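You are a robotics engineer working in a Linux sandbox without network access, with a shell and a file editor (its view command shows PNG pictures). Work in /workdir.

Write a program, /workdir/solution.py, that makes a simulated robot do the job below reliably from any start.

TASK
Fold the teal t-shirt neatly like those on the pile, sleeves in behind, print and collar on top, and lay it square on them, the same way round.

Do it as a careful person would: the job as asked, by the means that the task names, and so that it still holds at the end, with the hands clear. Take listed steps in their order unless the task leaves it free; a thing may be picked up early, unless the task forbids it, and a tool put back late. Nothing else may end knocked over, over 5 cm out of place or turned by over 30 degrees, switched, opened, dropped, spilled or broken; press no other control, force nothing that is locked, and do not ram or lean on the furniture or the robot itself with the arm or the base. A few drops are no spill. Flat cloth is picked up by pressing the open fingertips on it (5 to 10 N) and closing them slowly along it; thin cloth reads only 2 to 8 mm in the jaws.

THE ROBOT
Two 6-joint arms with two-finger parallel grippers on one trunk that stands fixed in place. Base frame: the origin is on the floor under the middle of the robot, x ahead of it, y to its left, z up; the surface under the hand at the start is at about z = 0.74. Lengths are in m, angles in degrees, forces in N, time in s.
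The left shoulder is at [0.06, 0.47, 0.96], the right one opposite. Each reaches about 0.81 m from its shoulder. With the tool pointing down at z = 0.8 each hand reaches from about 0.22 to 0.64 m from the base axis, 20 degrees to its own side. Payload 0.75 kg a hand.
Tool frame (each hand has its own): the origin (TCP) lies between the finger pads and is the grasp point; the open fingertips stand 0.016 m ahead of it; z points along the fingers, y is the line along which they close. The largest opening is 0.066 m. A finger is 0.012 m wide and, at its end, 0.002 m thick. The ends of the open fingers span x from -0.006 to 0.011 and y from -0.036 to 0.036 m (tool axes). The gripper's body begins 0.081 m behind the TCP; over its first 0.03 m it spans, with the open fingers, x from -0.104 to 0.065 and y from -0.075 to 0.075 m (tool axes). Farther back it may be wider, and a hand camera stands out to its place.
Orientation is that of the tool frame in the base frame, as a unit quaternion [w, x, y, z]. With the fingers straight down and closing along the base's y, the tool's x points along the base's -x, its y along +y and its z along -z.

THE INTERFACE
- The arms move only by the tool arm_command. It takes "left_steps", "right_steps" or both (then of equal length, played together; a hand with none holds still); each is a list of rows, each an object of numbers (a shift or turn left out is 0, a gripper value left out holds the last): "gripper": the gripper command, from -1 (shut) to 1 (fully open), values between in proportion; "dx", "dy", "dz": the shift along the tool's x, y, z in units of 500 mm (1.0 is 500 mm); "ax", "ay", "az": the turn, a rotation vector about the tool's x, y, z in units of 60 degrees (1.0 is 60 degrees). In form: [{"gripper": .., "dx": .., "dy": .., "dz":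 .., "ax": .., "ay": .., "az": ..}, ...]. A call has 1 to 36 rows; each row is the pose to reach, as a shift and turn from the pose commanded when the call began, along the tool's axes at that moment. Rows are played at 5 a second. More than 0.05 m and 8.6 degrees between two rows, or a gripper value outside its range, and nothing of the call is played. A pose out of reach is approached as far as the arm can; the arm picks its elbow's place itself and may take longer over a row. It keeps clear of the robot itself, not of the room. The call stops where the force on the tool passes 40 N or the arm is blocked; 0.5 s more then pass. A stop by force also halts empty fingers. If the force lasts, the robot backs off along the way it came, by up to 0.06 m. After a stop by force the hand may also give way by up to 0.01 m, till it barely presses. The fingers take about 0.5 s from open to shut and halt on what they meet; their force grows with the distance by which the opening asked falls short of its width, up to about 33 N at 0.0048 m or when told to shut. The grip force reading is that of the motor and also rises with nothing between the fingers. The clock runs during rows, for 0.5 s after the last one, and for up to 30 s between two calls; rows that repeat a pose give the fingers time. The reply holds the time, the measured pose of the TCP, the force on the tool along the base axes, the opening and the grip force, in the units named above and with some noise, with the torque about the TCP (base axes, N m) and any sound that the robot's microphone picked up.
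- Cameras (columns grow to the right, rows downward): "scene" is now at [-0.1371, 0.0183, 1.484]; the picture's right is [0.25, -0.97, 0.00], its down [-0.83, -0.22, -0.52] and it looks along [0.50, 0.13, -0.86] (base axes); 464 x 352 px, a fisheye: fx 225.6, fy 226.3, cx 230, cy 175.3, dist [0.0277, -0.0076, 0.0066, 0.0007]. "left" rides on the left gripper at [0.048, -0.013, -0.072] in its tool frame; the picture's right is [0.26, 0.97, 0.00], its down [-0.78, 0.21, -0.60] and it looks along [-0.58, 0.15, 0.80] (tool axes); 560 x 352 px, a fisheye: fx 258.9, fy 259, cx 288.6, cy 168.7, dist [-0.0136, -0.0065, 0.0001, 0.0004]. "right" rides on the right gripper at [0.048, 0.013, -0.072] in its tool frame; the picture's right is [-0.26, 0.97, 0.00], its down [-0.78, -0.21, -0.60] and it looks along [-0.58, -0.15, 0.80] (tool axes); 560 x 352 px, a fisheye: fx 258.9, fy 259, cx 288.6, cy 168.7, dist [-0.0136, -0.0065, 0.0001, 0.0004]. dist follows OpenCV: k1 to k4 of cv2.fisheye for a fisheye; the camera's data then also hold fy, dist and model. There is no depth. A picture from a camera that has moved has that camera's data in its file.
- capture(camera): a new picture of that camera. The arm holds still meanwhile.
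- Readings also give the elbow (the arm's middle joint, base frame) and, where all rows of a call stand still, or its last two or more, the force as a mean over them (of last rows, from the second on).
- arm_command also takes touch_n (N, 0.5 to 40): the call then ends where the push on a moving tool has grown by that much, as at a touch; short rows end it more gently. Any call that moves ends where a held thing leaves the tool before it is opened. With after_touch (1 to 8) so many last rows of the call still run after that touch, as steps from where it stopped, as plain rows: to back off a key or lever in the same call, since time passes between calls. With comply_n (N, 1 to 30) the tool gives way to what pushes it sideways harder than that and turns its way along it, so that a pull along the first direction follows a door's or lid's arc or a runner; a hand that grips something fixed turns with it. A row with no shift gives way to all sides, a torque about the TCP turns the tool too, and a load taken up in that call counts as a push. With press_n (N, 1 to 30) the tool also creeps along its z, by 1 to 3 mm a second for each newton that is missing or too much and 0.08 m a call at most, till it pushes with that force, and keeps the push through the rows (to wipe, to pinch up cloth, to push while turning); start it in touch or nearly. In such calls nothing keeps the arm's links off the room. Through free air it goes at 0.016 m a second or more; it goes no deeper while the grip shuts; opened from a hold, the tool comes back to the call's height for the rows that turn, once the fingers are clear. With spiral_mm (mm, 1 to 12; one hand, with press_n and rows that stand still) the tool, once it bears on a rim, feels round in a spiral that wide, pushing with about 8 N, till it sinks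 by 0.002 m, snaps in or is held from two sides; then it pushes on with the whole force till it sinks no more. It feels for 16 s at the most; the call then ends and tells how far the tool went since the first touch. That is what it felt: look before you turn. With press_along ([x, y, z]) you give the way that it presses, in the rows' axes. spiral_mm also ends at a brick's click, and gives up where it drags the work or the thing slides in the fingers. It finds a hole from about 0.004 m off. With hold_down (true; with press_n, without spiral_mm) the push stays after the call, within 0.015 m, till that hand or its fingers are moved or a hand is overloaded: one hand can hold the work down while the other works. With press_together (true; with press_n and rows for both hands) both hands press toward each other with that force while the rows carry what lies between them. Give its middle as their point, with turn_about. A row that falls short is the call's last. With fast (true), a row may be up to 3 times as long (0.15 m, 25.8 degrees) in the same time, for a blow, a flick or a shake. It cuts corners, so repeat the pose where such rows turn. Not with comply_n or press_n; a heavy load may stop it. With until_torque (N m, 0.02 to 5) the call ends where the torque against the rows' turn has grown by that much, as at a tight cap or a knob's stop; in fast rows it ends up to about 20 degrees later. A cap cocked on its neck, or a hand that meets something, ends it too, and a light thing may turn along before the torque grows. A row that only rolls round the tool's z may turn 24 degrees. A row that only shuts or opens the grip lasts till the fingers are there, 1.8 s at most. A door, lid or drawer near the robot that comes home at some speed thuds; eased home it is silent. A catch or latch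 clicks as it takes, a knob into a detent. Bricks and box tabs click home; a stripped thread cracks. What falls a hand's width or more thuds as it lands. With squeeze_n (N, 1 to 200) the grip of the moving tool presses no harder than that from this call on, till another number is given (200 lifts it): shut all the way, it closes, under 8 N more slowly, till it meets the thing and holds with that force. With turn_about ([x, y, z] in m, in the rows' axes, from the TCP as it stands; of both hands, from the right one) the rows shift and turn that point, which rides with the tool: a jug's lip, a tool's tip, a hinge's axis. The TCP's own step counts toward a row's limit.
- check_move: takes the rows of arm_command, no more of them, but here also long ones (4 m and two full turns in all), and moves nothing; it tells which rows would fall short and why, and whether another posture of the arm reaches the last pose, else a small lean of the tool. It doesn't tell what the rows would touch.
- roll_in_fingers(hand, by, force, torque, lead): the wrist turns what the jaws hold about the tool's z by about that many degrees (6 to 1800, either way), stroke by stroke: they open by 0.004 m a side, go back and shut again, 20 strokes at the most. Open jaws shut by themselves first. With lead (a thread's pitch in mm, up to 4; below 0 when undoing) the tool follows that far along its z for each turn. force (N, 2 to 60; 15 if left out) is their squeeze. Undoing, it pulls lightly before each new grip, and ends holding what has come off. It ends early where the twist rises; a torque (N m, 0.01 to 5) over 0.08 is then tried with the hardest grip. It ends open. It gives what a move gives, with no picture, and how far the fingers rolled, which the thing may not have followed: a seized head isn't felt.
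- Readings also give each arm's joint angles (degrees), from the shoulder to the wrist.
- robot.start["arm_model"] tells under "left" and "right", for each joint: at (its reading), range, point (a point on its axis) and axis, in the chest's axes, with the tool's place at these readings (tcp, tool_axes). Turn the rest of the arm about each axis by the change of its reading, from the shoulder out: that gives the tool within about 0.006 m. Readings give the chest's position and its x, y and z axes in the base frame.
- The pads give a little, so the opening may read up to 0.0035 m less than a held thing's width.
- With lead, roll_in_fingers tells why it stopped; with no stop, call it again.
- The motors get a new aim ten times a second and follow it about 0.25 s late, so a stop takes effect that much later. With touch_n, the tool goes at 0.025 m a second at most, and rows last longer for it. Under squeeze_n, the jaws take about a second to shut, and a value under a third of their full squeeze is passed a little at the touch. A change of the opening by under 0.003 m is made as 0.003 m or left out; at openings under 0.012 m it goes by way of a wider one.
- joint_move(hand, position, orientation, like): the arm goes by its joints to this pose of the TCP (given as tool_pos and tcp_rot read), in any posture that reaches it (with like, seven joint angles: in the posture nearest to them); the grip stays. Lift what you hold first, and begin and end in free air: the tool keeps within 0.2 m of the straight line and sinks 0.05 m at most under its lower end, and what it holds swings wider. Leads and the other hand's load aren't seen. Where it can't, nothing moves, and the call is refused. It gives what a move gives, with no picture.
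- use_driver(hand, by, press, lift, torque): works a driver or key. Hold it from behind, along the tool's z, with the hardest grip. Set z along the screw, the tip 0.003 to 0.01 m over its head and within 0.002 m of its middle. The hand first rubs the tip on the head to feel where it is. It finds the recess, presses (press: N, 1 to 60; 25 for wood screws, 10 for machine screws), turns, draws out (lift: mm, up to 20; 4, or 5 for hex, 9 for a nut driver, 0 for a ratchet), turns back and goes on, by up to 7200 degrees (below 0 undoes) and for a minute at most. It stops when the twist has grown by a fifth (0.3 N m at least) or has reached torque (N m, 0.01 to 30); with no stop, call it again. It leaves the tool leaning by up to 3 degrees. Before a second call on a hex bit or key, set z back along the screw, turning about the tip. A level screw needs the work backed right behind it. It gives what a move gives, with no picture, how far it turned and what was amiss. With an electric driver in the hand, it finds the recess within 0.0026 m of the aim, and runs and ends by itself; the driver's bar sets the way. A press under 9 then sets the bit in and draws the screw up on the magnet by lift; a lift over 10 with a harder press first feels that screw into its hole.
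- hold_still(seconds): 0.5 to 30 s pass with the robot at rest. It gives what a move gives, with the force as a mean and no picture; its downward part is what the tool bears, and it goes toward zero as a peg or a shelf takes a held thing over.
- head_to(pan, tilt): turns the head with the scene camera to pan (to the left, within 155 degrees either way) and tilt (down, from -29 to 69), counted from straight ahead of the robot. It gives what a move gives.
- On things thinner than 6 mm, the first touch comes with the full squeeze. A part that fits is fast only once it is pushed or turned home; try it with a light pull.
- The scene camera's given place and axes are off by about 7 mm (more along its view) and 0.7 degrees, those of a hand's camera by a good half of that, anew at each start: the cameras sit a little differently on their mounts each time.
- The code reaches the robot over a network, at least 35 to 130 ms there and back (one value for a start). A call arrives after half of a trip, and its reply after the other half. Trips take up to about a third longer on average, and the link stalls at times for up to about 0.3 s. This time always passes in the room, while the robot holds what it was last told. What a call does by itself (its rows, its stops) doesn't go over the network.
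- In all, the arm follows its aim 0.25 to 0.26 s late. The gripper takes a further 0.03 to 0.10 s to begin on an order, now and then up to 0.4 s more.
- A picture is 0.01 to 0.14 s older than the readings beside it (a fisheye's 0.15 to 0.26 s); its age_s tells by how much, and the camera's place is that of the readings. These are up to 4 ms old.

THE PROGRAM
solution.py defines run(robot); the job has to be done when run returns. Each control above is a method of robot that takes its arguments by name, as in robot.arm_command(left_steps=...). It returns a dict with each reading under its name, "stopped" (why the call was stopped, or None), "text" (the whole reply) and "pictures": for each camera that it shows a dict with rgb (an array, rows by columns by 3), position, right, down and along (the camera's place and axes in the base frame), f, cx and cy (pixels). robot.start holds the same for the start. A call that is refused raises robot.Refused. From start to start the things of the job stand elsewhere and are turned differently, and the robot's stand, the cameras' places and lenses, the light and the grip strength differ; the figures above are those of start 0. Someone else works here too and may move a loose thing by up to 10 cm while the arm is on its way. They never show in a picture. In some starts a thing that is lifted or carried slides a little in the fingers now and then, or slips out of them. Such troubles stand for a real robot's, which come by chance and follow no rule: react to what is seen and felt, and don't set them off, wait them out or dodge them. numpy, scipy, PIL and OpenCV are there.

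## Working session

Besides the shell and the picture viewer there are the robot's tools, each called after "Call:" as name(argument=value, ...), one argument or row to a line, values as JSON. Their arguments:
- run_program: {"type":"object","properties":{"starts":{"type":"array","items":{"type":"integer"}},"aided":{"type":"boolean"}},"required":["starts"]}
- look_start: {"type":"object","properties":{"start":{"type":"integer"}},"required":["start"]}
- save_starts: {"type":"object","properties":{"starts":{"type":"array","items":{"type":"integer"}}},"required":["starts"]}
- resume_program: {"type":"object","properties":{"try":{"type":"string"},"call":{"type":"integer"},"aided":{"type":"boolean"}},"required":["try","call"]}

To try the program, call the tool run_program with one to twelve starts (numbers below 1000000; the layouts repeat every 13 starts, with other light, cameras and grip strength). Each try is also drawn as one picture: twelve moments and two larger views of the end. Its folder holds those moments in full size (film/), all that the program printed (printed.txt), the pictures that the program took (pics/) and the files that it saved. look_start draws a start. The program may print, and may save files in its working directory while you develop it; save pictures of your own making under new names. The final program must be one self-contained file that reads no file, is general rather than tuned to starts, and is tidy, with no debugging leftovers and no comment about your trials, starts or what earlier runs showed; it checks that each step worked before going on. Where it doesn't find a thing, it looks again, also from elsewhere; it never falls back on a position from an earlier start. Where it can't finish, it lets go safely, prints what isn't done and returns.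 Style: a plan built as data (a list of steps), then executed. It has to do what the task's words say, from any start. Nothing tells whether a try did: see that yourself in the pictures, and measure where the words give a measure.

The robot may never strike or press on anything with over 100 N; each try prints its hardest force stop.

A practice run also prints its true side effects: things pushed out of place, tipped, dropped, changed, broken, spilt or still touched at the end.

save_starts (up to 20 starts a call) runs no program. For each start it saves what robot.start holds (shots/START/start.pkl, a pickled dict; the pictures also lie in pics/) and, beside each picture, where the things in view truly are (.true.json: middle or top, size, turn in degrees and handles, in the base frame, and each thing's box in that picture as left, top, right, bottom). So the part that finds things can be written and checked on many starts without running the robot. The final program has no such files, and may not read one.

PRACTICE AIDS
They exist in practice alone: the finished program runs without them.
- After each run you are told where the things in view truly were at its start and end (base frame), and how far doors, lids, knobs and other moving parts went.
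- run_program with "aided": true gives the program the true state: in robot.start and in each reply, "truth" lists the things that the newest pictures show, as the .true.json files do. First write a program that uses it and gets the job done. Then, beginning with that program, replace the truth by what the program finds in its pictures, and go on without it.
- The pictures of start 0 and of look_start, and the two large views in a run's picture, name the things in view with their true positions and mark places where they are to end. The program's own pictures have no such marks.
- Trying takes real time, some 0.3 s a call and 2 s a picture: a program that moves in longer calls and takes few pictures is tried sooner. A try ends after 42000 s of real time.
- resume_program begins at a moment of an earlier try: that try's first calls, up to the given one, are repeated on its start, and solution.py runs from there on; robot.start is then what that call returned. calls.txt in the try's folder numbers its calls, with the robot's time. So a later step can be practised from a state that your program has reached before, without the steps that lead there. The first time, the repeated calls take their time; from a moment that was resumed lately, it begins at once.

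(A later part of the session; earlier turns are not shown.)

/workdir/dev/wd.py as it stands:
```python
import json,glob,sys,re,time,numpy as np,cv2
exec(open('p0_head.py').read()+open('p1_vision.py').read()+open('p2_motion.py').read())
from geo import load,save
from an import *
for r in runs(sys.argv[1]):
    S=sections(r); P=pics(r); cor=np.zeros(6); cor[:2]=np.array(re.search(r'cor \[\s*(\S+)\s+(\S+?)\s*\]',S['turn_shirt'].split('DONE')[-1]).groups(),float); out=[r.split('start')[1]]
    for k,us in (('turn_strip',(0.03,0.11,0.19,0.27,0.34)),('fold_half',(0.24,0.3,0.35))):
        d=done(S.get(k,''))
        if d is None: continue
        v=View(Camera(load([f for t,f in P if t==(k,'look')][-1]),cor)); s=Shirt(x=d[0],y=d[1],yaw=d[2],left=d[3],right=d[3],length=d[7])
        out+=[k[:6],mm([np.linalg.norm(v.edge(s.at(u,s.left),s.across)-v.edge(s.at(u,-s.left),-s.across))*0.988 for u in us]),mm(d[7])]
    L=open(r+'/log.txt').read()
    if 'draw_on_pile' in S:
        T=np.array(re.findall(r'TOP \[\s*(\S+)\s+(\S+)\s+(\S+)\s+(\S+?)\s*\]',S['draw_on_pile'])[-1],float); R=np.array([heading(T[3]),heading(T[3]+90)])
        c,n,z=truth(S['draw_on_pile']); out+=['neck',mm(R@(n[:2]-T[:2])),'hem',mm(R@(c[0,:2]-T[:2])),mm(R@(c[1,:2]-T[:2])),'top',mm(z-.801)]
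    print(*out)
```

Call:
run_program(
  starts=[91,92,93,94,95,96,97,98,99,101,102,103],
  aided=true,
)

```text
start 91: the program ran to its end; ended at 154 s after 92 calls; force stops 0; side effects: none; picture: runs/016_start91/film.png
truly, at the start (base frame, m): teal t-shirt middle [0.423, 0.035, 0.742], its own corners (two of the hem, then the upper outer ends) [[0.192, 0.142, 0.742], [0.252, -0.153, 0.742], [0.567, -0.171, 0.743], [0.476, 0.28, 0.743]], the middle of its top edge [0.599, 0.07, 0.742], 100% lying open; folded teal t-shirt middle [0.344, -0.401, 0.791], turned -78.0 degrees; folded teal t-shirt middle [0.343, -0.392, 0.77], turned -76.0 degrees; folded teal t-shirt middle [0.34, -0.399, 0.75], turned -79.0 degrees
truly, at the end (base frame, m): teal t-shirt middle [0.352, -0.388, 0.812], its own corners (two of the hem, then the upper outer ends) [[0.436, -0.323, 0.802], [0.441, -0.386, 0.816], [0.332, -0.456, 0.802], [0.34, -0.331, 0.81]], the middle of its top edge [0.44, -0.389, 0.821], 31% lying open; folded teal t-shirt middle [0.344, -0.401, 0.791], turned -78.0 degrees; folded teal t-shirt middle [0.343, -0.392, 0.77], turned -76.0 degrees; folded teal t-shirt middle [0.34, -0.399, 0.75], turned -79.0 degrees
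The shirt lies folded on the pile.

start 92: the program ran to its end; ended at 191 s after 124 calls; force stops 3, the hardest at 40 N; side effects: none; picture: runs/016_start92/film.png
truly, at the start (base frame, m): teal t-shirt middle [0.453, 0.061, 0.742], its own corners (two of the hem, then the upper outer ends) [[0.244, 0.206, 0.742], [0.252, -0.095, 0.742], [0.56, -0.166, 0.743], [0.547, 0.294, 0.743]], the middle of its top edge [0.633, 0.066, 0.742], 100% lying open; folded teal t-shirt middle [0.348, -0.386, 0.791], turned -84.0 degrees; folded teal t-shirt middle [0.348, -0.378, 0.77], turned -83.0 degrees; folded teal t-shirt middle [0.343, -0.385, 0.75], turned -86.0 degrees
truly, at the end (base frame, m): teal t-shirt middle [0.349, -0.372, 0.812], its own corners (two of the hem, then the upper outer ends) [[0.417, -0.304, 0.807], [0.412, -0.417, 0.818], [0.393, -0.412, 0.818], [0.348, -0.318, 0.812]], the middle of its top edge [0.446, -0.387, 0.813], 33% lying open; folded teal t-shirt middle [0.348, -0.386, 0.791], turned -84.0 degrees; folded teal t-shirt middle [0.348, -0.378, 0.77], turned -83.0 degrees; folded teal t-shirt middle [0.343, -0.385, 0.75], turned -86.0 degrees
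Could not fold it in half: stopped in row 3 (left hand): the force on the tool passed its limit at 40 N (the readings are from after the stop); the commanded pose is now the measured one. Trying again.
Could not fold it in half: stopped in row 3 (left hand): the force on the tool passed its limit at 40 N (the readings are from after the stop); the commanded pose is now the measured one. Trying again.
Could not fold it in half: stopped in row 3 (left hand): the force on the tool passed its limit at 40 N (the readings are from after the stop); the commanded pose is now the measured one. Trying again.
The shirt lies folded on the pile.

start 93: the program ran to its end; ended at 188 s after 106 calls; force stops 0; side effects: none; picture: runs/016_start93/film.png
truly, at the start (base frame, m): teal t-shirt middle [0.423, 0.016, 0.742], its own corners (two of the hem, then the upper outer ends) [[0.241, 0.195, 0.742], [0.198, -0.103, 0.742], [0.49, -0.226, 0.743], [0.556, 0.23, 0.743]], the middle of its top edge [0.601, -0.01, 0.742], 100% lying open; folded teal t-shirt middle [0.357, -0.362, 0.791], turned -79.0 degrees; folded teal t-shirt middle [0.357, -0.353, 0.77], turned -77.0 degrees; folded teal t-shirt middle [0.353, -0.361, 0.75], turned -80.0 degrees
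truly, at the end (base frame, m): teal t-shirt middle [0.365, -0.366, 0.813], its own corners (two of the hem, then the upper outer ends) [[0.438, -0.313, 0.807], [0.44, -0.348, 0.816], [0.392, -0.39, 0.803], [0.347, -0.269, 0.81]], the middle of its top edge [0.457, -0.364, 0.821], 31% lying open; folded teal t-shirt middle [0.357, -0.362, 0.791], turned -79.0 degrees; folded teal t-shirt middle [0.357, -0.353, 0.77], turned -77.0 degrees; folded teal t-shirt middle [0.353, -0.361, 0.75], turned -80.0 degrees
Could not set it square: something has been moved. Trying again.
Could not set it square: something has been moved. Trying again.
Could not set it square: something has been moved. Trying again.
Stopped: something has been moved. Not done: set it square.

start 94: the program ran to its end; ended at 93 s after 57 calls; force stops 0; side effects: none; picture: runs/016_start94/film.png
truly, at the start (base frame, m): teal t-shirt middle [0.474, -0.041, 0.742], its own corners (two of the hem, then the upper outer ends) [[0.274, 0.117, 0.742], [0.263, -0.184, 0.742], [0.566, -0.275, 0.743], [0.583, 0.185, 0.743]], the middle of its top edge [0.654, -0.048, 0.742], 100% lying open; folded teal t-shirt middle [0.453, -0.484, 0.791], turned -112.0 degrees; folded teal t-shirt middle [0.453, -0.48, 0.77], turned -111.0 degrees; folded teal t-shirt middle [0.445, -0.484, 0.75], turned -114.0 degrees
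truly, at the end (base frame, m): teal t-shirt middle [0.502, 0.024, 0.746], its own corners (two of the hem, then the upper outer ends) [[0.531, -0.174, 0.749], [0.442, -0.149, 0.764], [0.531, 0.109, 0.761], [0.452, 0.133, 0.745]], the middle of its top edge [0.5, 0.201, 0.742], 54% lying open; folded teal t-shirt middle [0.453, -0.484, 0.791], turned -112.0 degrees; folded teal t-shirt middle [0.453, -0.48, 0.77], turned -111.0 degrees; folded teal t-shirt middle [0.445, -0.484, 0.75], turned -114.0 degrees
Could not turn its collar toward the robot: something has been moved. Trying again.
Could not turn its collar toward the robot: something has been moved. Trying again.
Could not turn its collar toward the robot: something has been moved. Trying again.
Stopped: something has been moved. Not done: turn its collar toward the robot; fold it in half; slide it up to the pile; lay it on the pile; set it square.

start 95: the program ran to its end; ended at 155 s after 93 calls; force stops 0; side effects: none; picture: runs/016_start95/film.png
truly, at the start (base frame, m): teal t-shirt middle [0.495, -0.087, 0.742], its own corners (two of the hem, then the upper outer ends) [[0.26, 0.01, 0.742], [0.332, -0.282, 0.742], [0.648, -0.286, 0.743], [0.538, 0.161, 0.743]], the middle of its top edge [0.67, -0.044, 0.742], 100% lying open; folded teal t-shirt middle [0.367, -0.467, 0.791], turned -102.0 degrees; folded teal t-shirt middle [0.367, -0.462, 0.77], turned -101.0 degrees; folded teal t-shirt middle [0.36, -0.467, 0.75], turned -104.0 degrees
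truly, at the end (base frame, m): teal t-shirt middle [0.369, -0.469, 0.813], its own corners (two of the hem, then the upper outer ends) [[0.451, -0.473, 0.815], [0.388, -0.545, 0.812], [0.389, -0.508, 0.81], [0.386, -0.436, 0.81]], the middle of its top edge [0.445, -0.499, 0.824], 32% lying open; folded teal t-shirt middle [0.367, -0.467, 0.791], turned -102.0 degrees; folded teal t-shirt middle [0.367, -0.462, 0.77], turned -101.0 degrees; folded teal t-shirt middle [0.36, -0.467, 0.75], turned -104.0 degrees
The shirt lies folded on the pile.

start 96: the program ran to its end; ended at 152 s after 88 calls; force stops 0; side effects: none; picture: runs/016_start96/film.png
truly, at the start (base frame, m): teal t-shirt middle [0.484, 0.015, 0.742], its own corners (two of the hem, then the upper outer ends) [[0.344, 0.227, 0.742], [0.24, -0.056, 0.743], [0.5, -0.235, 0.743], [0.658, 0.197, 0.743]], the middle of its top edge [0.654, -0.047, 0.742], 100% lying open; folded teal t-shirt middle [0.38, -0.409, 0.791], turned -60.0 degrees; folded teal t-shirt middle [0.376, -0.408, 0.77], turned -59.0 degrees; folded teal t-shirt middle [0.375, -0.414, 0.75], turned -61.0 degrees
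truly, at the end (base frame, m): teal t-shirt middle [0.38, -0.404, 0.813], its own corners (two of the hem, then the upper outer ends) [[0.432, -0.321, 0.808], [0.444, -0.374, 0.814], [0.407, -0.447, 0.811], [0.368, -0.339, 0.81]], the middle of its top edge [0.467, -0.38, 0.821], 30% lying open; folded teal t-shirt middle [0.38, -0.41, 0.791], turned -60.0 degrees; folded teal t-shirt middle [0.376, -0.408, 0.77], turned -59.0 degrees; folded teal t-shirt middle [0.375, -0.414, 0.75], turned -61.0 degrees
The shirt lies folded on the pile.

start 97: the program ran to its end; ended at 160 s after 97 calls; force stops 0; side effects: none; picture: runs/016_start97/film.png
truly, at the start (base frame, m): teal t-shirt middle [0.426, -0.061, 0.742], its own corners (two of the hem, then the upper outer ends) [[0.225, 0.095, 0.742], [0.216, -0.206, 0.742], [0.52, -0.294, 0.743], [0.534, 0.166, 0.743]], the middle of its top edge [0.606, -0.067, 0.742], 100% lying open; folded teal t-shirt middle [0.365, -0.437, 0.791], turned -110.0 degrees; folded teal t-shirt middle [0.365, -0.433, 0.77], turned -109.0 degrees; folded teal t-shirt middle [0.357, -0.437, 0.75], turned -111.0 degrees
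truly, at the end (base frame, m): teal t-shirt middle [0.358, -0.428, 0.813], its own corners (two of the hem, then the upper outer ends) [[0.427, -0.409, 0.807], [0.41, -0.476, 0.818], [0.352, -0.508, 0.812], [0.371, -0.396, 0.808]], the middle of its top edge [0.441, -0.476, 0.803], 31% lying open; folded teal t-shirt middle [0.365, -0.437, 0.791], turned -110.0 degrees; folded teal t-shirt middle [0.365, -0.433, 0.77], turned -109.0 degrees; folded teal t-shirt middle [0.357, -0.437, 0.75], turned -111.0 degrees
The shirt lies folded on the pile.

start 98: the program ran to its end; ended at 168 s after 100 calls; force stops 1, the hardest at 40 N; side effects: none; picture: runs/016_start98/film.png
truly, at the start (base frame, m): teal t-shirt middle [0.441, -0.047, 0.742], its own corners (two of the hem, then the upper outer ends) [[0.215, 0.069, 0.742], [0.262, -0.228, 0.742], [0.577, -0.259, 0.743], [0.504, 0.196, 0.743]], the middle of its top edge [0.619, -0.019, 0.742], 100% lying open; folded teal t-shirt middle [0.346, -0.446, 0.791], turned -72.0 degrees; folded teal t-shirt middle [0.344, -0.437, 0.77], turned -71.0 degrees; folded teal t-shirt middle [0.341, -0.445, 0.75], turned -73.0 degrees
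truly, at the end (base frame, m): teal t-shirt middle [0.352, -0.417, 0.805], its own corners (two of the hem, then the upper outer ends) [[0.414, -0.355, 0.799], [0.418, -0.459, 0.809], [0.384, -0.44, 0.812], [0.334, -0.356, 0.804]], the middle of its top edge [0.443, -0.425, 0.824], 32% lying open; folded teal t-shirt middle [0.345, -0.453, 0.791], turned -70.0 degrees; folded teal t-shirt middle [0.344, -0.437, 0.77], turned -71.0 degrees; folded teal t-shirt middle [0.341, -0.445, 0.75], turned -73.0 degrees
Could not fold it in half: stopped in row 3 (right hand): the force on the tool passed its limit at 40 N (the readings are from after the stop); the commanded pose is now the measured one. Trying again.
The shirt lies folded on the pile.

start 99: the program ran to its end; ended at 154 s after 89 calls; force stops 0; side effects: none; picture: runs/016_start99/film.png
truly, at the start (base frame, m): teal t-shirt middle [0.433, -0.077, 0.742], its own corners (two of the hem, then the upper outer ends) [[0.211, 0.048, 0.742], [0.247, -0.251, 0.742], [0.561, -0.293, 0.743], [0.505, 0.164, 0.743]], the middle of its top edge [0.612, -0.055, 0.742], 100% lying open; folded teal t-shirt middle [0.363, -0.419, 0.791], turned -71.0 degrees; folded teal t-shirt middle [0.361, -0.41, 0.77], turned -70.0 degrees; folded teal t-shirt middle [0.358, -0.418, 0.75], turned -72.0 degrees
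truly, at the end (base frame, m): teal t-shirt middle [0.353, -0.403, 0.811], its own corners (two of the hem, then the upper outer ends) [[0.398, -0.352, 0.807], [0.433, -0.393, 0.814], [0.377, -0.455, 0.814], [0.345, -0.33, 0.807]], the middle of its top edge [0.452, -0.4, 0.821], 34% lying open; folded teal t-shirt middle [0.363, -0.419, 0.791], turned -71.0 degrees; folded teal t-shirt middle [0.361, -0.41, 0.77], turned -70.0 degrees; folded teal t-shirt middle [0.358, -0.418, 0.75], turned -72.0 degrees
The shirt lies folded on the pile.

start 101: the program ran to its end; ended at 38 s after 26 calls; force stops 0; side effects: none; picture: runs/016_start101/film.png
truly, at the start (base frame, m): teal t-shirt middle [0.428, 0.04, 0.742], its own corners (two of the hem, then the upper outer ends) [[0.189, 0.127, 0.742], [0.275, -0.162, 0.742], [0.591, -0.152, 0.743], [0.46, 0.29, 0.743]], the middle of its top edge [0.601, 0.092, 0.742], 100% lying open; folded teal t-shirt middle [0.351, -0.337, 0.791], turned -114.0 degrees; folded teal t-shirt middle [0.35, -0.333, 0.77], turned -113.0 degrees; folded teal t-shirt middle [0.342, -0.337, 0.75], turned -116.0 degrees
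truly, at the end (base frame, m): teal t-shirt middle [0.467, 0.019, 0.744], its own corners (two of the hem, then the upper outer ends) [[0.307, -0.166, 0.742], [0.606, -0.182, 0.742], [0.696, 0.058, 0.742], [0.25, 0.148, 0.743]], the middle of its top edge [0.49, 0.187, 0.742], 99% lying open; folded teal t-shirt middle [0.351, -0.337, 0.791], turned -114.0 degrees; folded teal t-shirt middle [0.35, -0.333, 0.77], turned -113.0 degrees; folded teal t-shirt middle [0.342, -0.337, 0.75], turned -116.0 degrees
Could not turn the shirt sideways: the cloth is not seen in the shape that it should have. Trying again.
Stopped: the cloth is not seen in the shape that it should have. Not done: turn the shirt sideways; lay it on its print with one side folded in; fold the other side in; turn its collar toward the robot; fold it in half; slide it up to the pile; lay it on the pile; set it square.

start 102: the program ran to its end; ended at 159 s after 88 calls; force stops 0; side effects: none; picture: runs/016_start102/film.png
truly, at the start (base frame, m): teal t-shirt middle [0.502, -0.089, 0.742], its own corners (two of the hem, then the upper outer ends) [[0.292, 0.056, 0.742], [0.301, -0.245, 0.742], [0.61, -0.316, 0.743], [0.596, 0.144, 0.743]], the middle of its top edge [0.682, -0.084, 0.742], 100% lying open; folded teal t-shirt middle [0.517, -0.494, 0.791], turned -90.0 degrees; folded teal t-shirt middle [0.518, -0.489, 0.77], turned -89.0 degrees; folded teal t-shirt middle [0.513, -0.496, 0.75], turned -92.0 degrees
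truly, at the end (base frame, m): teal t-shirt middle [0.499, -0.473, 0.811], its own corners (two of the hem, then the upper outer ends) [[0.577, -0.425, 0.809], [0.579, -0.478, 0.816], [0.508, -0.525, 0.802], [0.464, -0.433, 0.811]], the middle of its top edge [0.594, -0.481, 0.819], 30% lying open; folded teal t-shirt middle [0.517, -0.494, 0.791], turned -90.0 degrees; folded teal t-shirt middle [0.518, -0.489, 0.77], turned -89.0 degrees; folded teal t-shirt middle [0.513, -0.496, 0.75], turned -92.0 degrees; ink tub middle [0.87, -0.68, 0.796], turned -78.0 degrees
The shirt lies folded on the pile.

start 103: the program ran to its end; ended at 168 s after 102 calls; force stops 0; side effects: none; picture: runs/016_start103/film.png
truly, at the start (base frame, m): teal t-shirt middle [0.401, 0.07, 0.742], its own corners (two of the hem, then the upper outer ends) [[0.198, 0.224, 0.742], [0.194, -0.077, 0.742], [0.498, -0.162, 0.743], [0.505, 0.298, 0.743]], the middle of its top edge [0.581, 0.067, 0.742], 100% lying open; folded teal t-shirt middle [0.337, -0.327, 0.791], turned -72.0 degrees; folded teal t-shirt middle [0.335, -0.318, 0.77], turned -71.0 degrees; folded teal t-shirt middle [0.332, -0.326, 0.75], turned -73.0 degrees
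truly, at the end (base frame, m): teal t-shirt middle [0.34, -0.332, 0.804], its own corners (two of the hem, then the upper outer ends) [[0.375, -0.253, 0.809], [0.412, -0.361, 0.815], [0.391, -0.364, 0.812], [0.317, -0.273, 0.81]], the middle of its top edge [0.43, -0.296, 0.799], 33% lying open; folded teal t-shirt middle [0.349, -0.358, 0.791], turned -51.0 degrees; folded teal t-shirt middle [0.309, -0.366, 0.75], turned -71.0 degrees
Could not fold the other side in: something has been moved. Trying again.
Could not slide it up to the pile: the cloth is not seen in the shape that it should have. Trying again.
The shirt lies folded on the pile.
```

```bash
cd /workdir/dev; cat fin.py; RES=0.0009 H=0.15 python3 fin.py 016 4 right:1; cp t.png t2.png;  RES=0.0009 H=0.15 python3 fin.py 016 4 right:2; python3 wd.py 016
```

```text
import sys,glob,os,re
from geo import *
# fin.py RUNPREFIX cols cam:idx ... : pictures rectified about the pile, in the pile's axes
runs=sorted(glob.glob(f'/workdir/runs/{sys.argv[1]}*'),key=lambda r:int(r.split('start')[1])); cols=int(sys.argv[2]); ims=[]
res=float(os.environ.get('RES',0.0012)); h=float(os.environ.get('H',0.16)); z=float(os.environ.get('Z',0.815))
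for r in runs:
    m=re.findall(r'PILE (\S+) (\S+) (\S+)',open(r+'/log.txt').read())
    if not m: continue
    x,y,a=map(float,m[-1]); a=np.radians(a); u=np.array([np.cos(a),np.sin(a),0]); v=np.array([-u[1],u[0],0])
    for spec in sys.argv[3:]:
        cam,i=spec.split(":"); fs=sorted(glob.glob(f"{r}/pics/*_{cam}.png"))
        if int(i)>=len(fs) or -int(i)>len(fs): continue
        c=load(fs[int(i)])
        g=np.arange(h,-h,-res); P=np.array([x,y,z])+g[:,None,None]*u+g[None,:,None]*v
        uv=project(c,P).astype(np.float32); im=cv2.remap(c['rgb'],uv[...,0],uv[...,1],cv2.INTER_CUBIC)
        im=np.clip(im*(200/np.percentile(im,97)),0,255).astype(np.uint8)
        for su in (-1,1):
            for sv in (-1,1): cv2.drawMarker(im,(int((h-sv*0.09)/res),int((h-su*0.1)/res)),(255,0,0),cv2.MARKER_CROSS,8)
        cv2.putText(im,os.path.basename(r)[9:],(3,14),0,0.5,(255,255,0)); ims.append(im)
while len(ims)%cols: ims.append(ims[0]*0)
save('/workdir/dev/t.png',np.vstack([np.hstack(ims[i:i+cols]) for i in range(0,len(ims),cols)]))
91 turn_s [158 166 163 168 170] 376 fold_h [170 194 191] 169 neck [97 -7] hem [106  57] [99 -6] top 43
92 turn_s [159 160 153 161 168] 382 fold_h [175 195 195] 162 neck [99 -9] hem [77 74] [ 63 -37] top 42
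93 turn_s [144 156 158 168 178] 380 fold_h [172 190 197] 159 neck [ 98 -21] hem [89 33] [84 -2] top 43
94
95 turn_s [150 154 149 160 172] 360 fold_h [158 189 189] 155 neck [ 84 -19] hem [86  9] [ 37 -73] top 38
96 turn_s [150 154 152 159 167] 370 fold_h [165 172 181] 176 neck [103 -19] hem [91 52] [80 -3] top 40
97 turn_s [158 162 160 160 166] 365 fold_h [170 180 180] 173 neck [97 -2] hem [50 49] [ 62 -17] top 38
98 turn_s [158 159 156 167 167] 373 fold_h [160 188 202] 164 neck [105  -6] hem [98 68] [ 69 -28] top 31
99 turn_s [162 160 150 160 172] 383 fold_h [172 180 183] 187 neck [96 -8] hem [55 53] [77  3] top 35Traceback (most recent call last):
  File "/workdir/dev/wd.py", line 6, in <module>
    S=sections(r); P=pics(r); cor=np.zeros(6); cor[:2]=np.array(re.search(r'cor \[\s*(\S+)\s+(\S+?)\s*\]',S['turn_shirt'].split('DONE')[-1]).groups(),float); out=[r.split('start')[1]]
                                                                ^^^^^^^^^^^^^^^^^^^^^^^^^^^^^^^^^^^^^^^^^^^^^^^^^^^^^^^^^^^^^^^^^^^^^^^^^^^^^^^^^^^
AttributeError: 'NoneType' object has no attribute 'groups'
```

View /workdir/dev/t2.png

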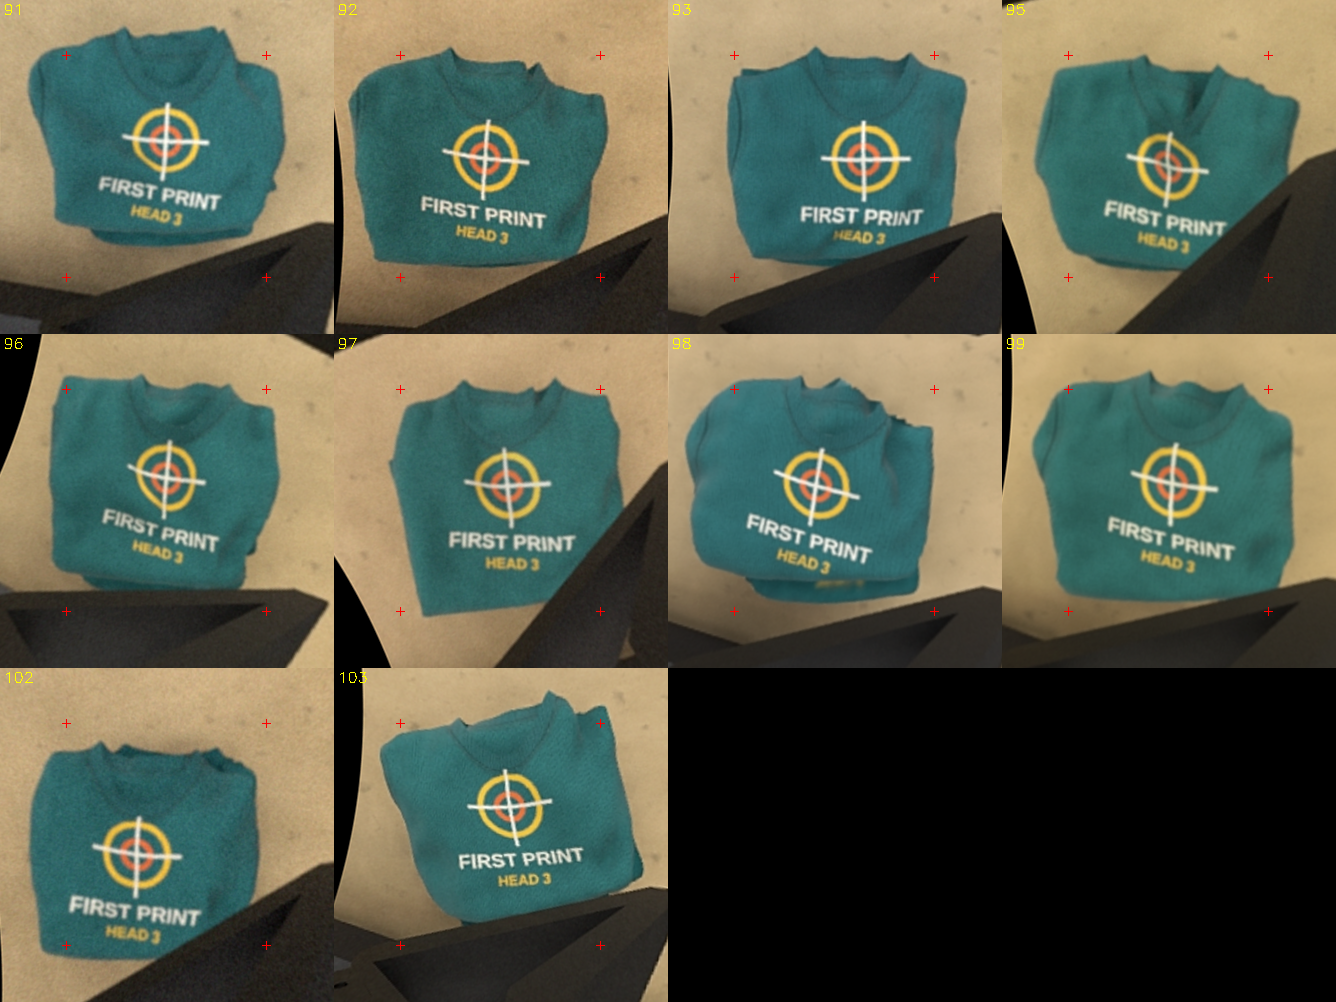

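View /workdir/dev/t.png

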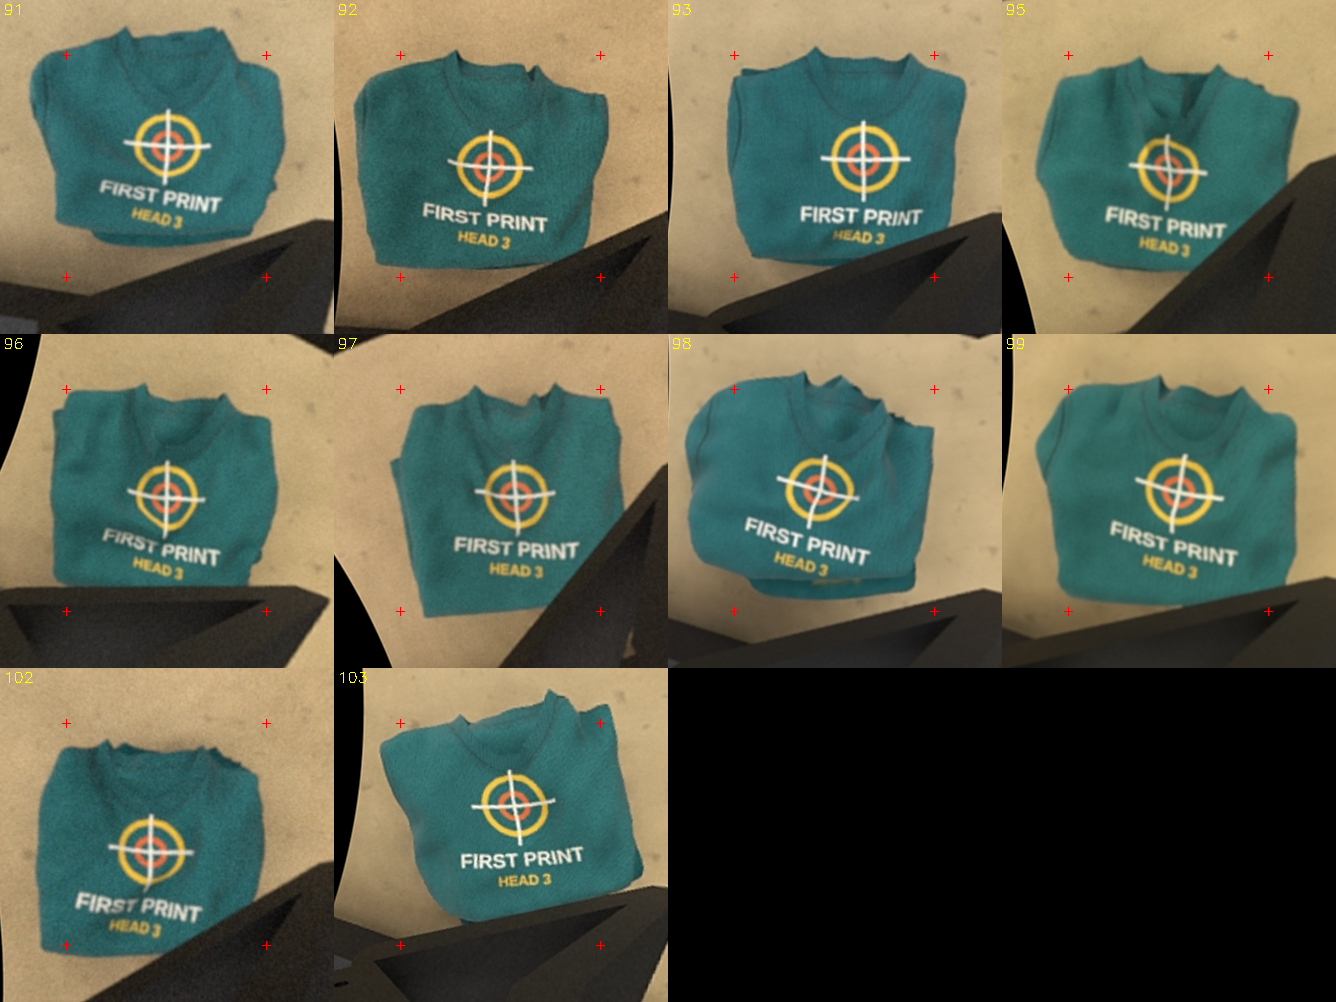

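```bash
cd /workdir/dev; cat pk.py; cat st.py | head -30; H=0.14 RES=0.0014 python3 pk.py 016 8 fold_half:held:fold_half fold_half:look:fold_half bring_to_pile:look:bring_to_pile draw_on_pile:look:pile
```

```text
import sys,glob,os,re
from geo import *
from an import pics,sections,done,runs
# pk.py RUN cols step:tag:refstep ... : pictures about the fitted shirt of refstep, in its axes
res=float(os.environ.get('RES',0.0014)); h=float(os.environ.get('H',0.15)); ims=[]; cols=int(sys.argv[2])
for r in runs(sys.argv[1]):
    if os.environ.get('S') and r.split('start')[1] not in os.environ['S'].split(','): continue
    P=pics(r); S=sections(r)
    for spec in sys.argv[3:]:
        s,t,ref=spec.split(':'); fs=[f for k,f in P if k==(s,t)]; g=np.arange(h,-h,-res); z=0.76
        if ref=='pile':
            m=re.findall(r'PILE (\S+) (\S+) (\S+)',open(r+'/log.txt').read()); d=np.array(m[-1],float); z=0.82
        else: d=done(S.get(ref,''))
        if d is None or not fs: ims.append(np.zeros((len(g),len(g),3),np.uint8)); continue
        cor=np.array(re.search(r'cor \[\s*(\S+)\s+(\S+?)\s*\]',S['turn_shirt'].split('DONE')[-1]).groups(),float)
        a=np.radians(d[2]); u=np.array([np.cos(a),np.sin(a),0]); v=np.array([-u[1],u[0],0]); c=load(fs[-1])
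        uv=project(c,np.array([*(d[:2]-cor),z])+g[:,None,None]*u+g[None,:,None]*v).astype(np.float32); im=cv2.remap(c['rgb'],uv[...,0],uv[...,1],cv2.INTER_CUBIC)
        im=np.clip(im*(250/np.percentile(im,97)),0,255).astype(np.uint8)
        for su in (-1,1):
            for sv in (-1,1): cv2.drawMarker(im,(int((h-sv*0.09)/res),int((h-su*0.1)/res)),(255,0,0),cv2.MARKER_CROSS,6)
        cv2.putText(im,r.split('start')[1],(3,14),0,0.5,(120,0,0)); ims.append(im)
while len(ims)%cols: ims.append(ims[0]*0)
save('/workdir/dev/t.png',np.vstack([np.hstack(ims[i:i+cols]) for i in range(0,len(ims),cols)]))
import sys,glob,os,re
from geo import *
# st.py RUN cols res step:tag[:n] ... : rectified scene pictures by step and tag (look, hover, held)
runs=sorted(glob.glob(f'/workdir/runs/{sys.argv[1]}*'),key=lambda r:int(r.split('start')[1])); cols=int(sys.argv[2]); res=float(sys.argv[3])
if os.environ.get('S'): runs=[r for r in runs if r.split('start')[1] in os.environ['S'].split(',')]
xr=tuple(map(float,os.environ.get('XR','0.24,0.68').split(','))); yr=tuple(map(float,os.environ.get('YR','-0.22,0.26').split(','))); z=float(os.environ.get('Z',0.748))
ims=[]
def pics(r):
    out=[]; step=None
    for l in open(r+'/log.txt'):
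        if l.startswith('=='): step=l.split()[1]
        if l.startswith('PIC scene'): out.append((step,l.split()[3]))
    return list(zip(out,sorted(glob.glob(r+'/pics/*_scene.png'))[1:]))
if __name__=='__main__':
  for r in runs:
    P=pics(r)
    for spec in sys.argv[4:]:
        s,t,*n=spec.split(':'); fs=[f for k,f in P if k==(s,t)]
        if n and n[0]=='all': pass
        else: fs=fs[int(n[0]):][:1] if n else fs[-1:]
        for f in fs or [None]:
            if f is None: ims.append(None); continue
            im=top(load(f),z,xr,yr,res); im=np.clip(im*(235/np.percentile(im,97)),0,255).astype(np.uint8)
            for x in np.arange(0,1,0.1):
                for y in np.arange(-0.7,0.6,0.1): cv2.circle(im,(int((yr[1]-y)/res),int((xr[1]-x)/res)),1,(255,0,0),-1)
            cv2.putText(im,r.split('start')[1]+' '+os.path.basename(f)[:3],(3,14),0,0.5,(120,0,0)); ims.append(im)
  z0=[i for i in ims if i is not None][0]*0; ims=[z0 if i is None else i for i in ims]
  while len(ims)%cols: ims.append(z0)
  save('/workdir/dev/t.png',np.vstack([np.hstack(ims[i:i+cols]) for i in range(0,len(ims),cols)]))
```

```bash
cd /workdir/runs; grep -v "^ t=\|TRUTH\|TOP" 016_start101/log.txt | cut -c1-170 | head -30; grep "^ t=" 016_start101/log.txt | cut -c1-200 | head -12
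```

```text
variant 10 {'side_alpha': 70, 'side_lean': 20, 'cuff_more': 0.05, 'hem_more': 0.036, 'side_iron': 0.025, 'half_alpha': 70, 'half_u': 0.345, 'half_draw': 0.016, 'half_end'
== expect_flat_shirt
PIC scene 1 look
PILE 0.351 -0.337 -24.0
fit xy=(0.417,0.043) yaw=16.8 l=0.300 r=0.300 fl=0.000 fr=0.000 len=0.385 [0.9821 0.    ]
fit xy=(0.416,0.042) yaw=16.7 l=0.300 r=0.300 fl=0.000 fr=0.000 len=0.385 [0.9813 0.    ]
print [ 0.3325 -0.3289] -22
fit xy=(0.342,-0.329) yaw=-23.8 l=0.085 r=0.085 fl=0.000 fr=0.000 len=0.180 [0.9637 0.    ]
DONE xy=(0.416,0.042) yaw=16.7 l=0.300 r=0.300 fl=0.000 fr=0.000 len=0.385 | pile xy=(0.342,-0.329) yaw=-23.8 l=0.085 r=0.085 fl=0.000 fr=0.000 len=0.180 cor [0. 0.] dz -
== turn_shirt
PIC scene 2 hover
change 0.0
PIC scene 3 look
fit xy=(0.468,0.025) yaw=87.6 l=0.300 r=0.300 fl=0.000 fr=0.000 len=0.385 [0.899  0.0065]
PIC scene 4 look
fit xy=(0.467,0.024) yaw=87.6 l=0.300 r=0.300 fl=0.000 fr=0.000 len=0.385 [0.8994 0.0064]
PIC scene 5 look
fit xy=(0.467,0.024) yaw=87.7 l=0.300 r=0.300 fl=0.000 fr=0.000 len=0.385 [0.9035 0.0063]
PIC scene 6 look
fit xy=(0.467,0.024) yaw=87.8 l=0.300 r=0.300 fl=0.000 fr=0.000 len=0.385 [0.9007 0.0065]
PIC scene 7 look
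fit xy=(0.468,0.024) yaw=87.7 l=0.300 r=0.300 fl=0.000 fr=0.000 len=0.385 [0.8994 0.0065]
PIC scene 8 look
fit xy=(0.467,0.023) yaw=87.7 l=0.300 r=0.300 fl=0.000 fr=0.000 len=0.385 [0.9027 0.0062]
EXC carry_out the cloth is not seen in the shape that it should have
 t=2.7 l aim=[0.36 0.31] h=0.150 err=[ 0 -3  0] Fz=1.2 w=0.04 r aim=[ 0.33 -0.52] h=0.200 err=[ 0  3 -4] Fz=0.9 w=0.04
 t=8.5 l aim=[0.455 0.181] h=0.020 err=[ 2 -1  8] Fz=3.0 w=0.04 r aim=[ 0.353 -0.071] h=0.020 err=[4 2 6] Fz=2.4 w=0.04
 t=9.7 l aim=[0.453 0.182] h=-0.002 err=[ 3 -2  7] Fz=3.2 w=0.04 r aim=[ 0.349 -0.073] h=-0.002 err=[6 4 6] Fz=3.9 w=0.04
 t=10.5 l aim=[0.453 0.182] h=-0.006 err=[ 4 -2  8] Fz=7.0 w=0.0398 r aim=[ 0.349 -0.073] h=-0.005 err=[7 4 7] Fz=6.7 w=0.0398
 t=13.9 l aim=[0.327 0.095] h=-0.004 err=[11  4  7] Fz=7.9 w=0.04 r aim=[ 0.56  -0.073] h=-0.003 err=[-3  6  9] Fz=6.6 w=0.0402
 t=15.2 l aim=[0.327 0.095] h=0.060 err=[  3   6 -10] Fz=-6.1 w=0.04 r aim=[ 0.56  -0.073] h=0.060 err=[ -6   0 -20] Fz=-5.4 w=0.04
 t=20.0 l aim=[0.36 0.31] h=0.150 err=[ 1 -3 -2] Fz=-1.4 w=0.04 r aim=[ 0.4  -0.25] h=0.170 err=[ 0  3 -3] Fz=-2.1 w=0.04
 t=25.1 l aim=[0.36 0.31] h=0.150 err=[ 1 -2 -2] Fz=-2.0 w=0.04
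 t=26.3 r aim=[ 0.4  -0.25] h=0.170 err=[ 0  2 -4] Fz=-1.8 w=0.04
 t=30.2 l aim=[0.36 0.31] h=0.150 err=[-1 -2 -1] Fz=-0.5 w=0.04 r aim=[ 0.33 -0.52] h=0.200 err=[ 0  3 -3] Fz=-0.3 w=0.04
 t=36.3 l aim=[0.36 0.31] h=0.150 err=[-1 -2 -1] Fz=-1.1 w=0.04
 t=37.5 r aim=[ 0.33 -0.52] h=0.200 err=[-1  3 -3] Fz=0.1 w=0.04
```

View /workdir/dev/t.png

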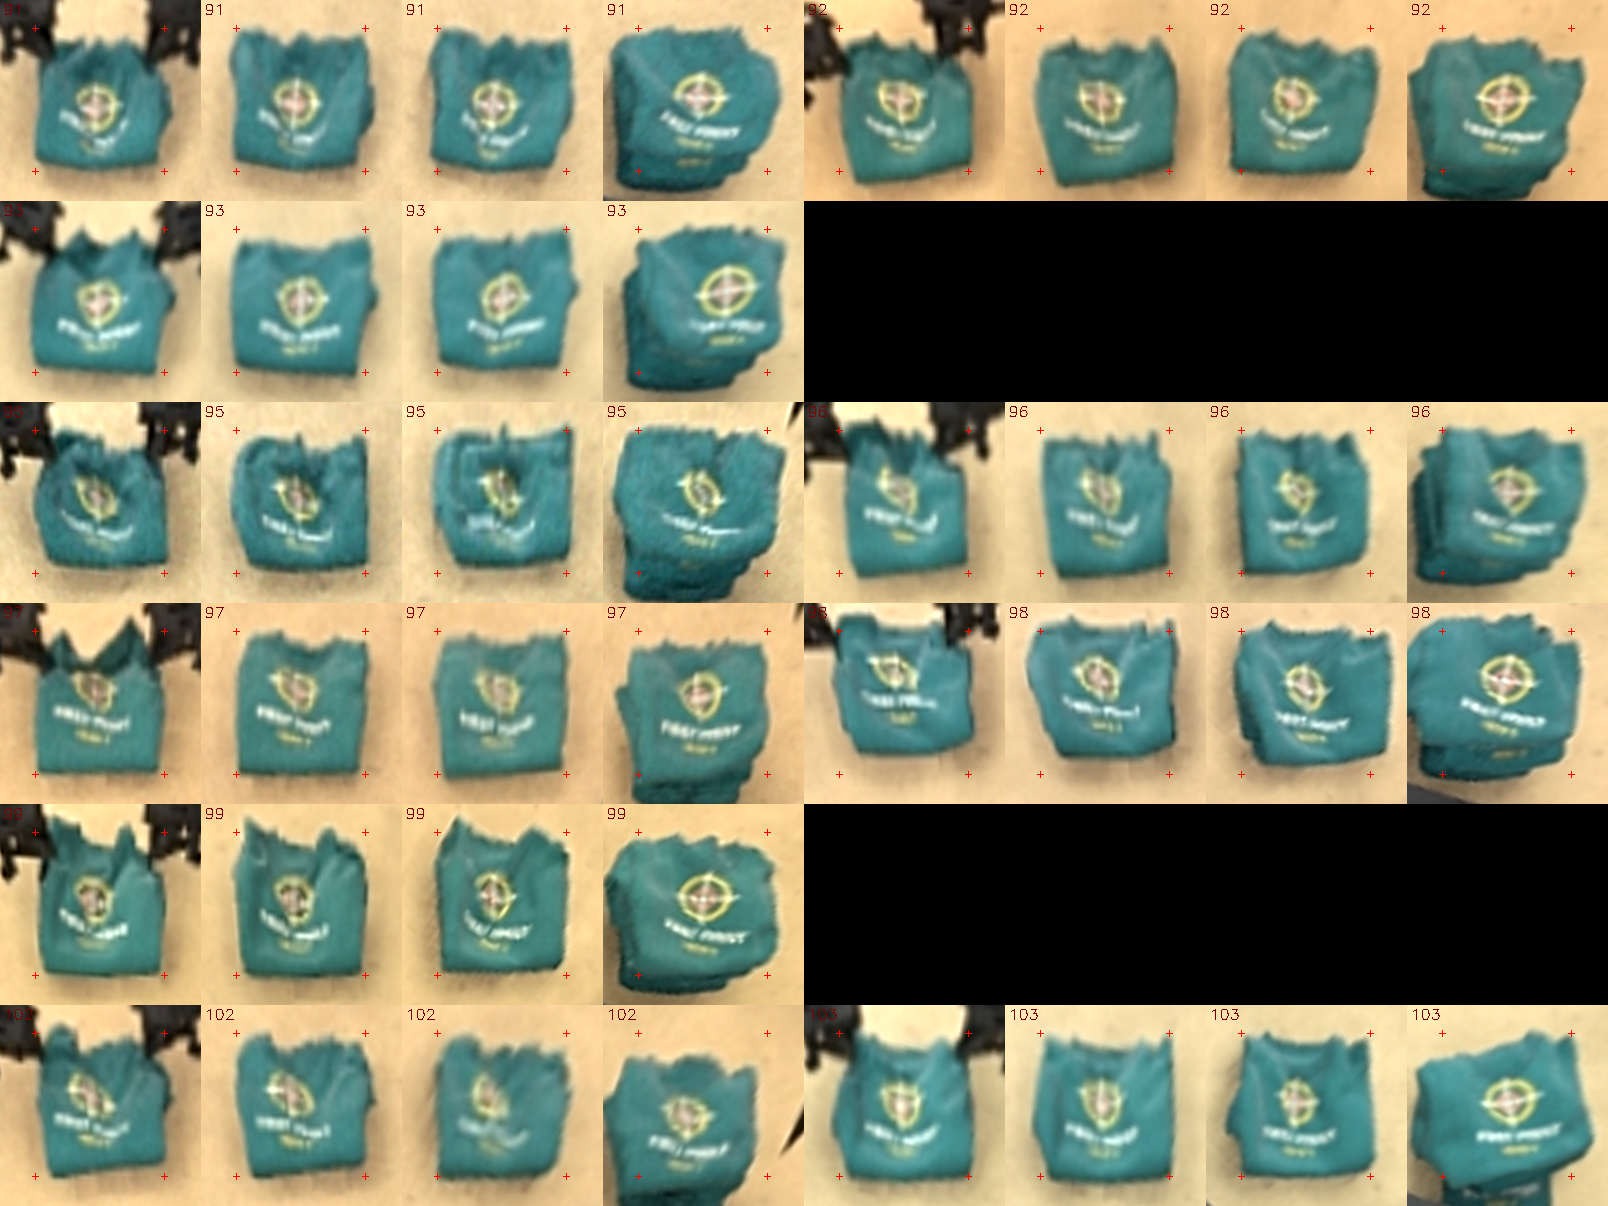

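```bash
cd /workdir/dev; RES=0.0012 H=0.15 python3 fin.py 015 6 right:1; cp t.png t2.png; XR=0.22,0.66 YR=-0.24,0.26 python3 st.py 016 8 0.0026 turn_shirt:look flip_over:look fold_side:look turn_strip:look; cat v15.py; grep -n "cuff\|hem_more\|places" old15/p3_steps.py | cut -c1-250
```

```text
def variant(k):
    k=min(k,8) if k<10 else k-1
    PAR.update([dict(),dict(side_alpha=90),dict(side_alpha=70,side_lean=20)][k%3])
    PAR.update([dict(),
                dict(half_alpha=85,half_lean=22,half_back=4,half_grip=0.045),
                dict(half_alpha=45,half_lean=30,half_back=0,half_u=0.352,half_in=0.012,half_draw=0.01,half_end=0.053),
                dict(half_alpha=0,half_lean=35,half_back=0,half_u=0.36,half_grip=0.045,half_in=0.015,half_draw=0,half_end=0.056,half_open=0.03,half_iron=0.03)][k%4])
218:        """Both hands at places near collar and hem, closing across the shirt."""
271:            places = {"left": shirt.at(0.299, mirror["left"] - 0.196 + PAR["side_more"]), "right": shirt.at(0.023, mirror["right"] - 0.133 + PAR["side_more"])}
272:            ends = {hand: held[hand].but(place=places[hand], yaw=grips[hand].yaw + side * alpha, lean=-side * up * PAR["side_lean"]) for hand, side in SIDES.items()}
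```

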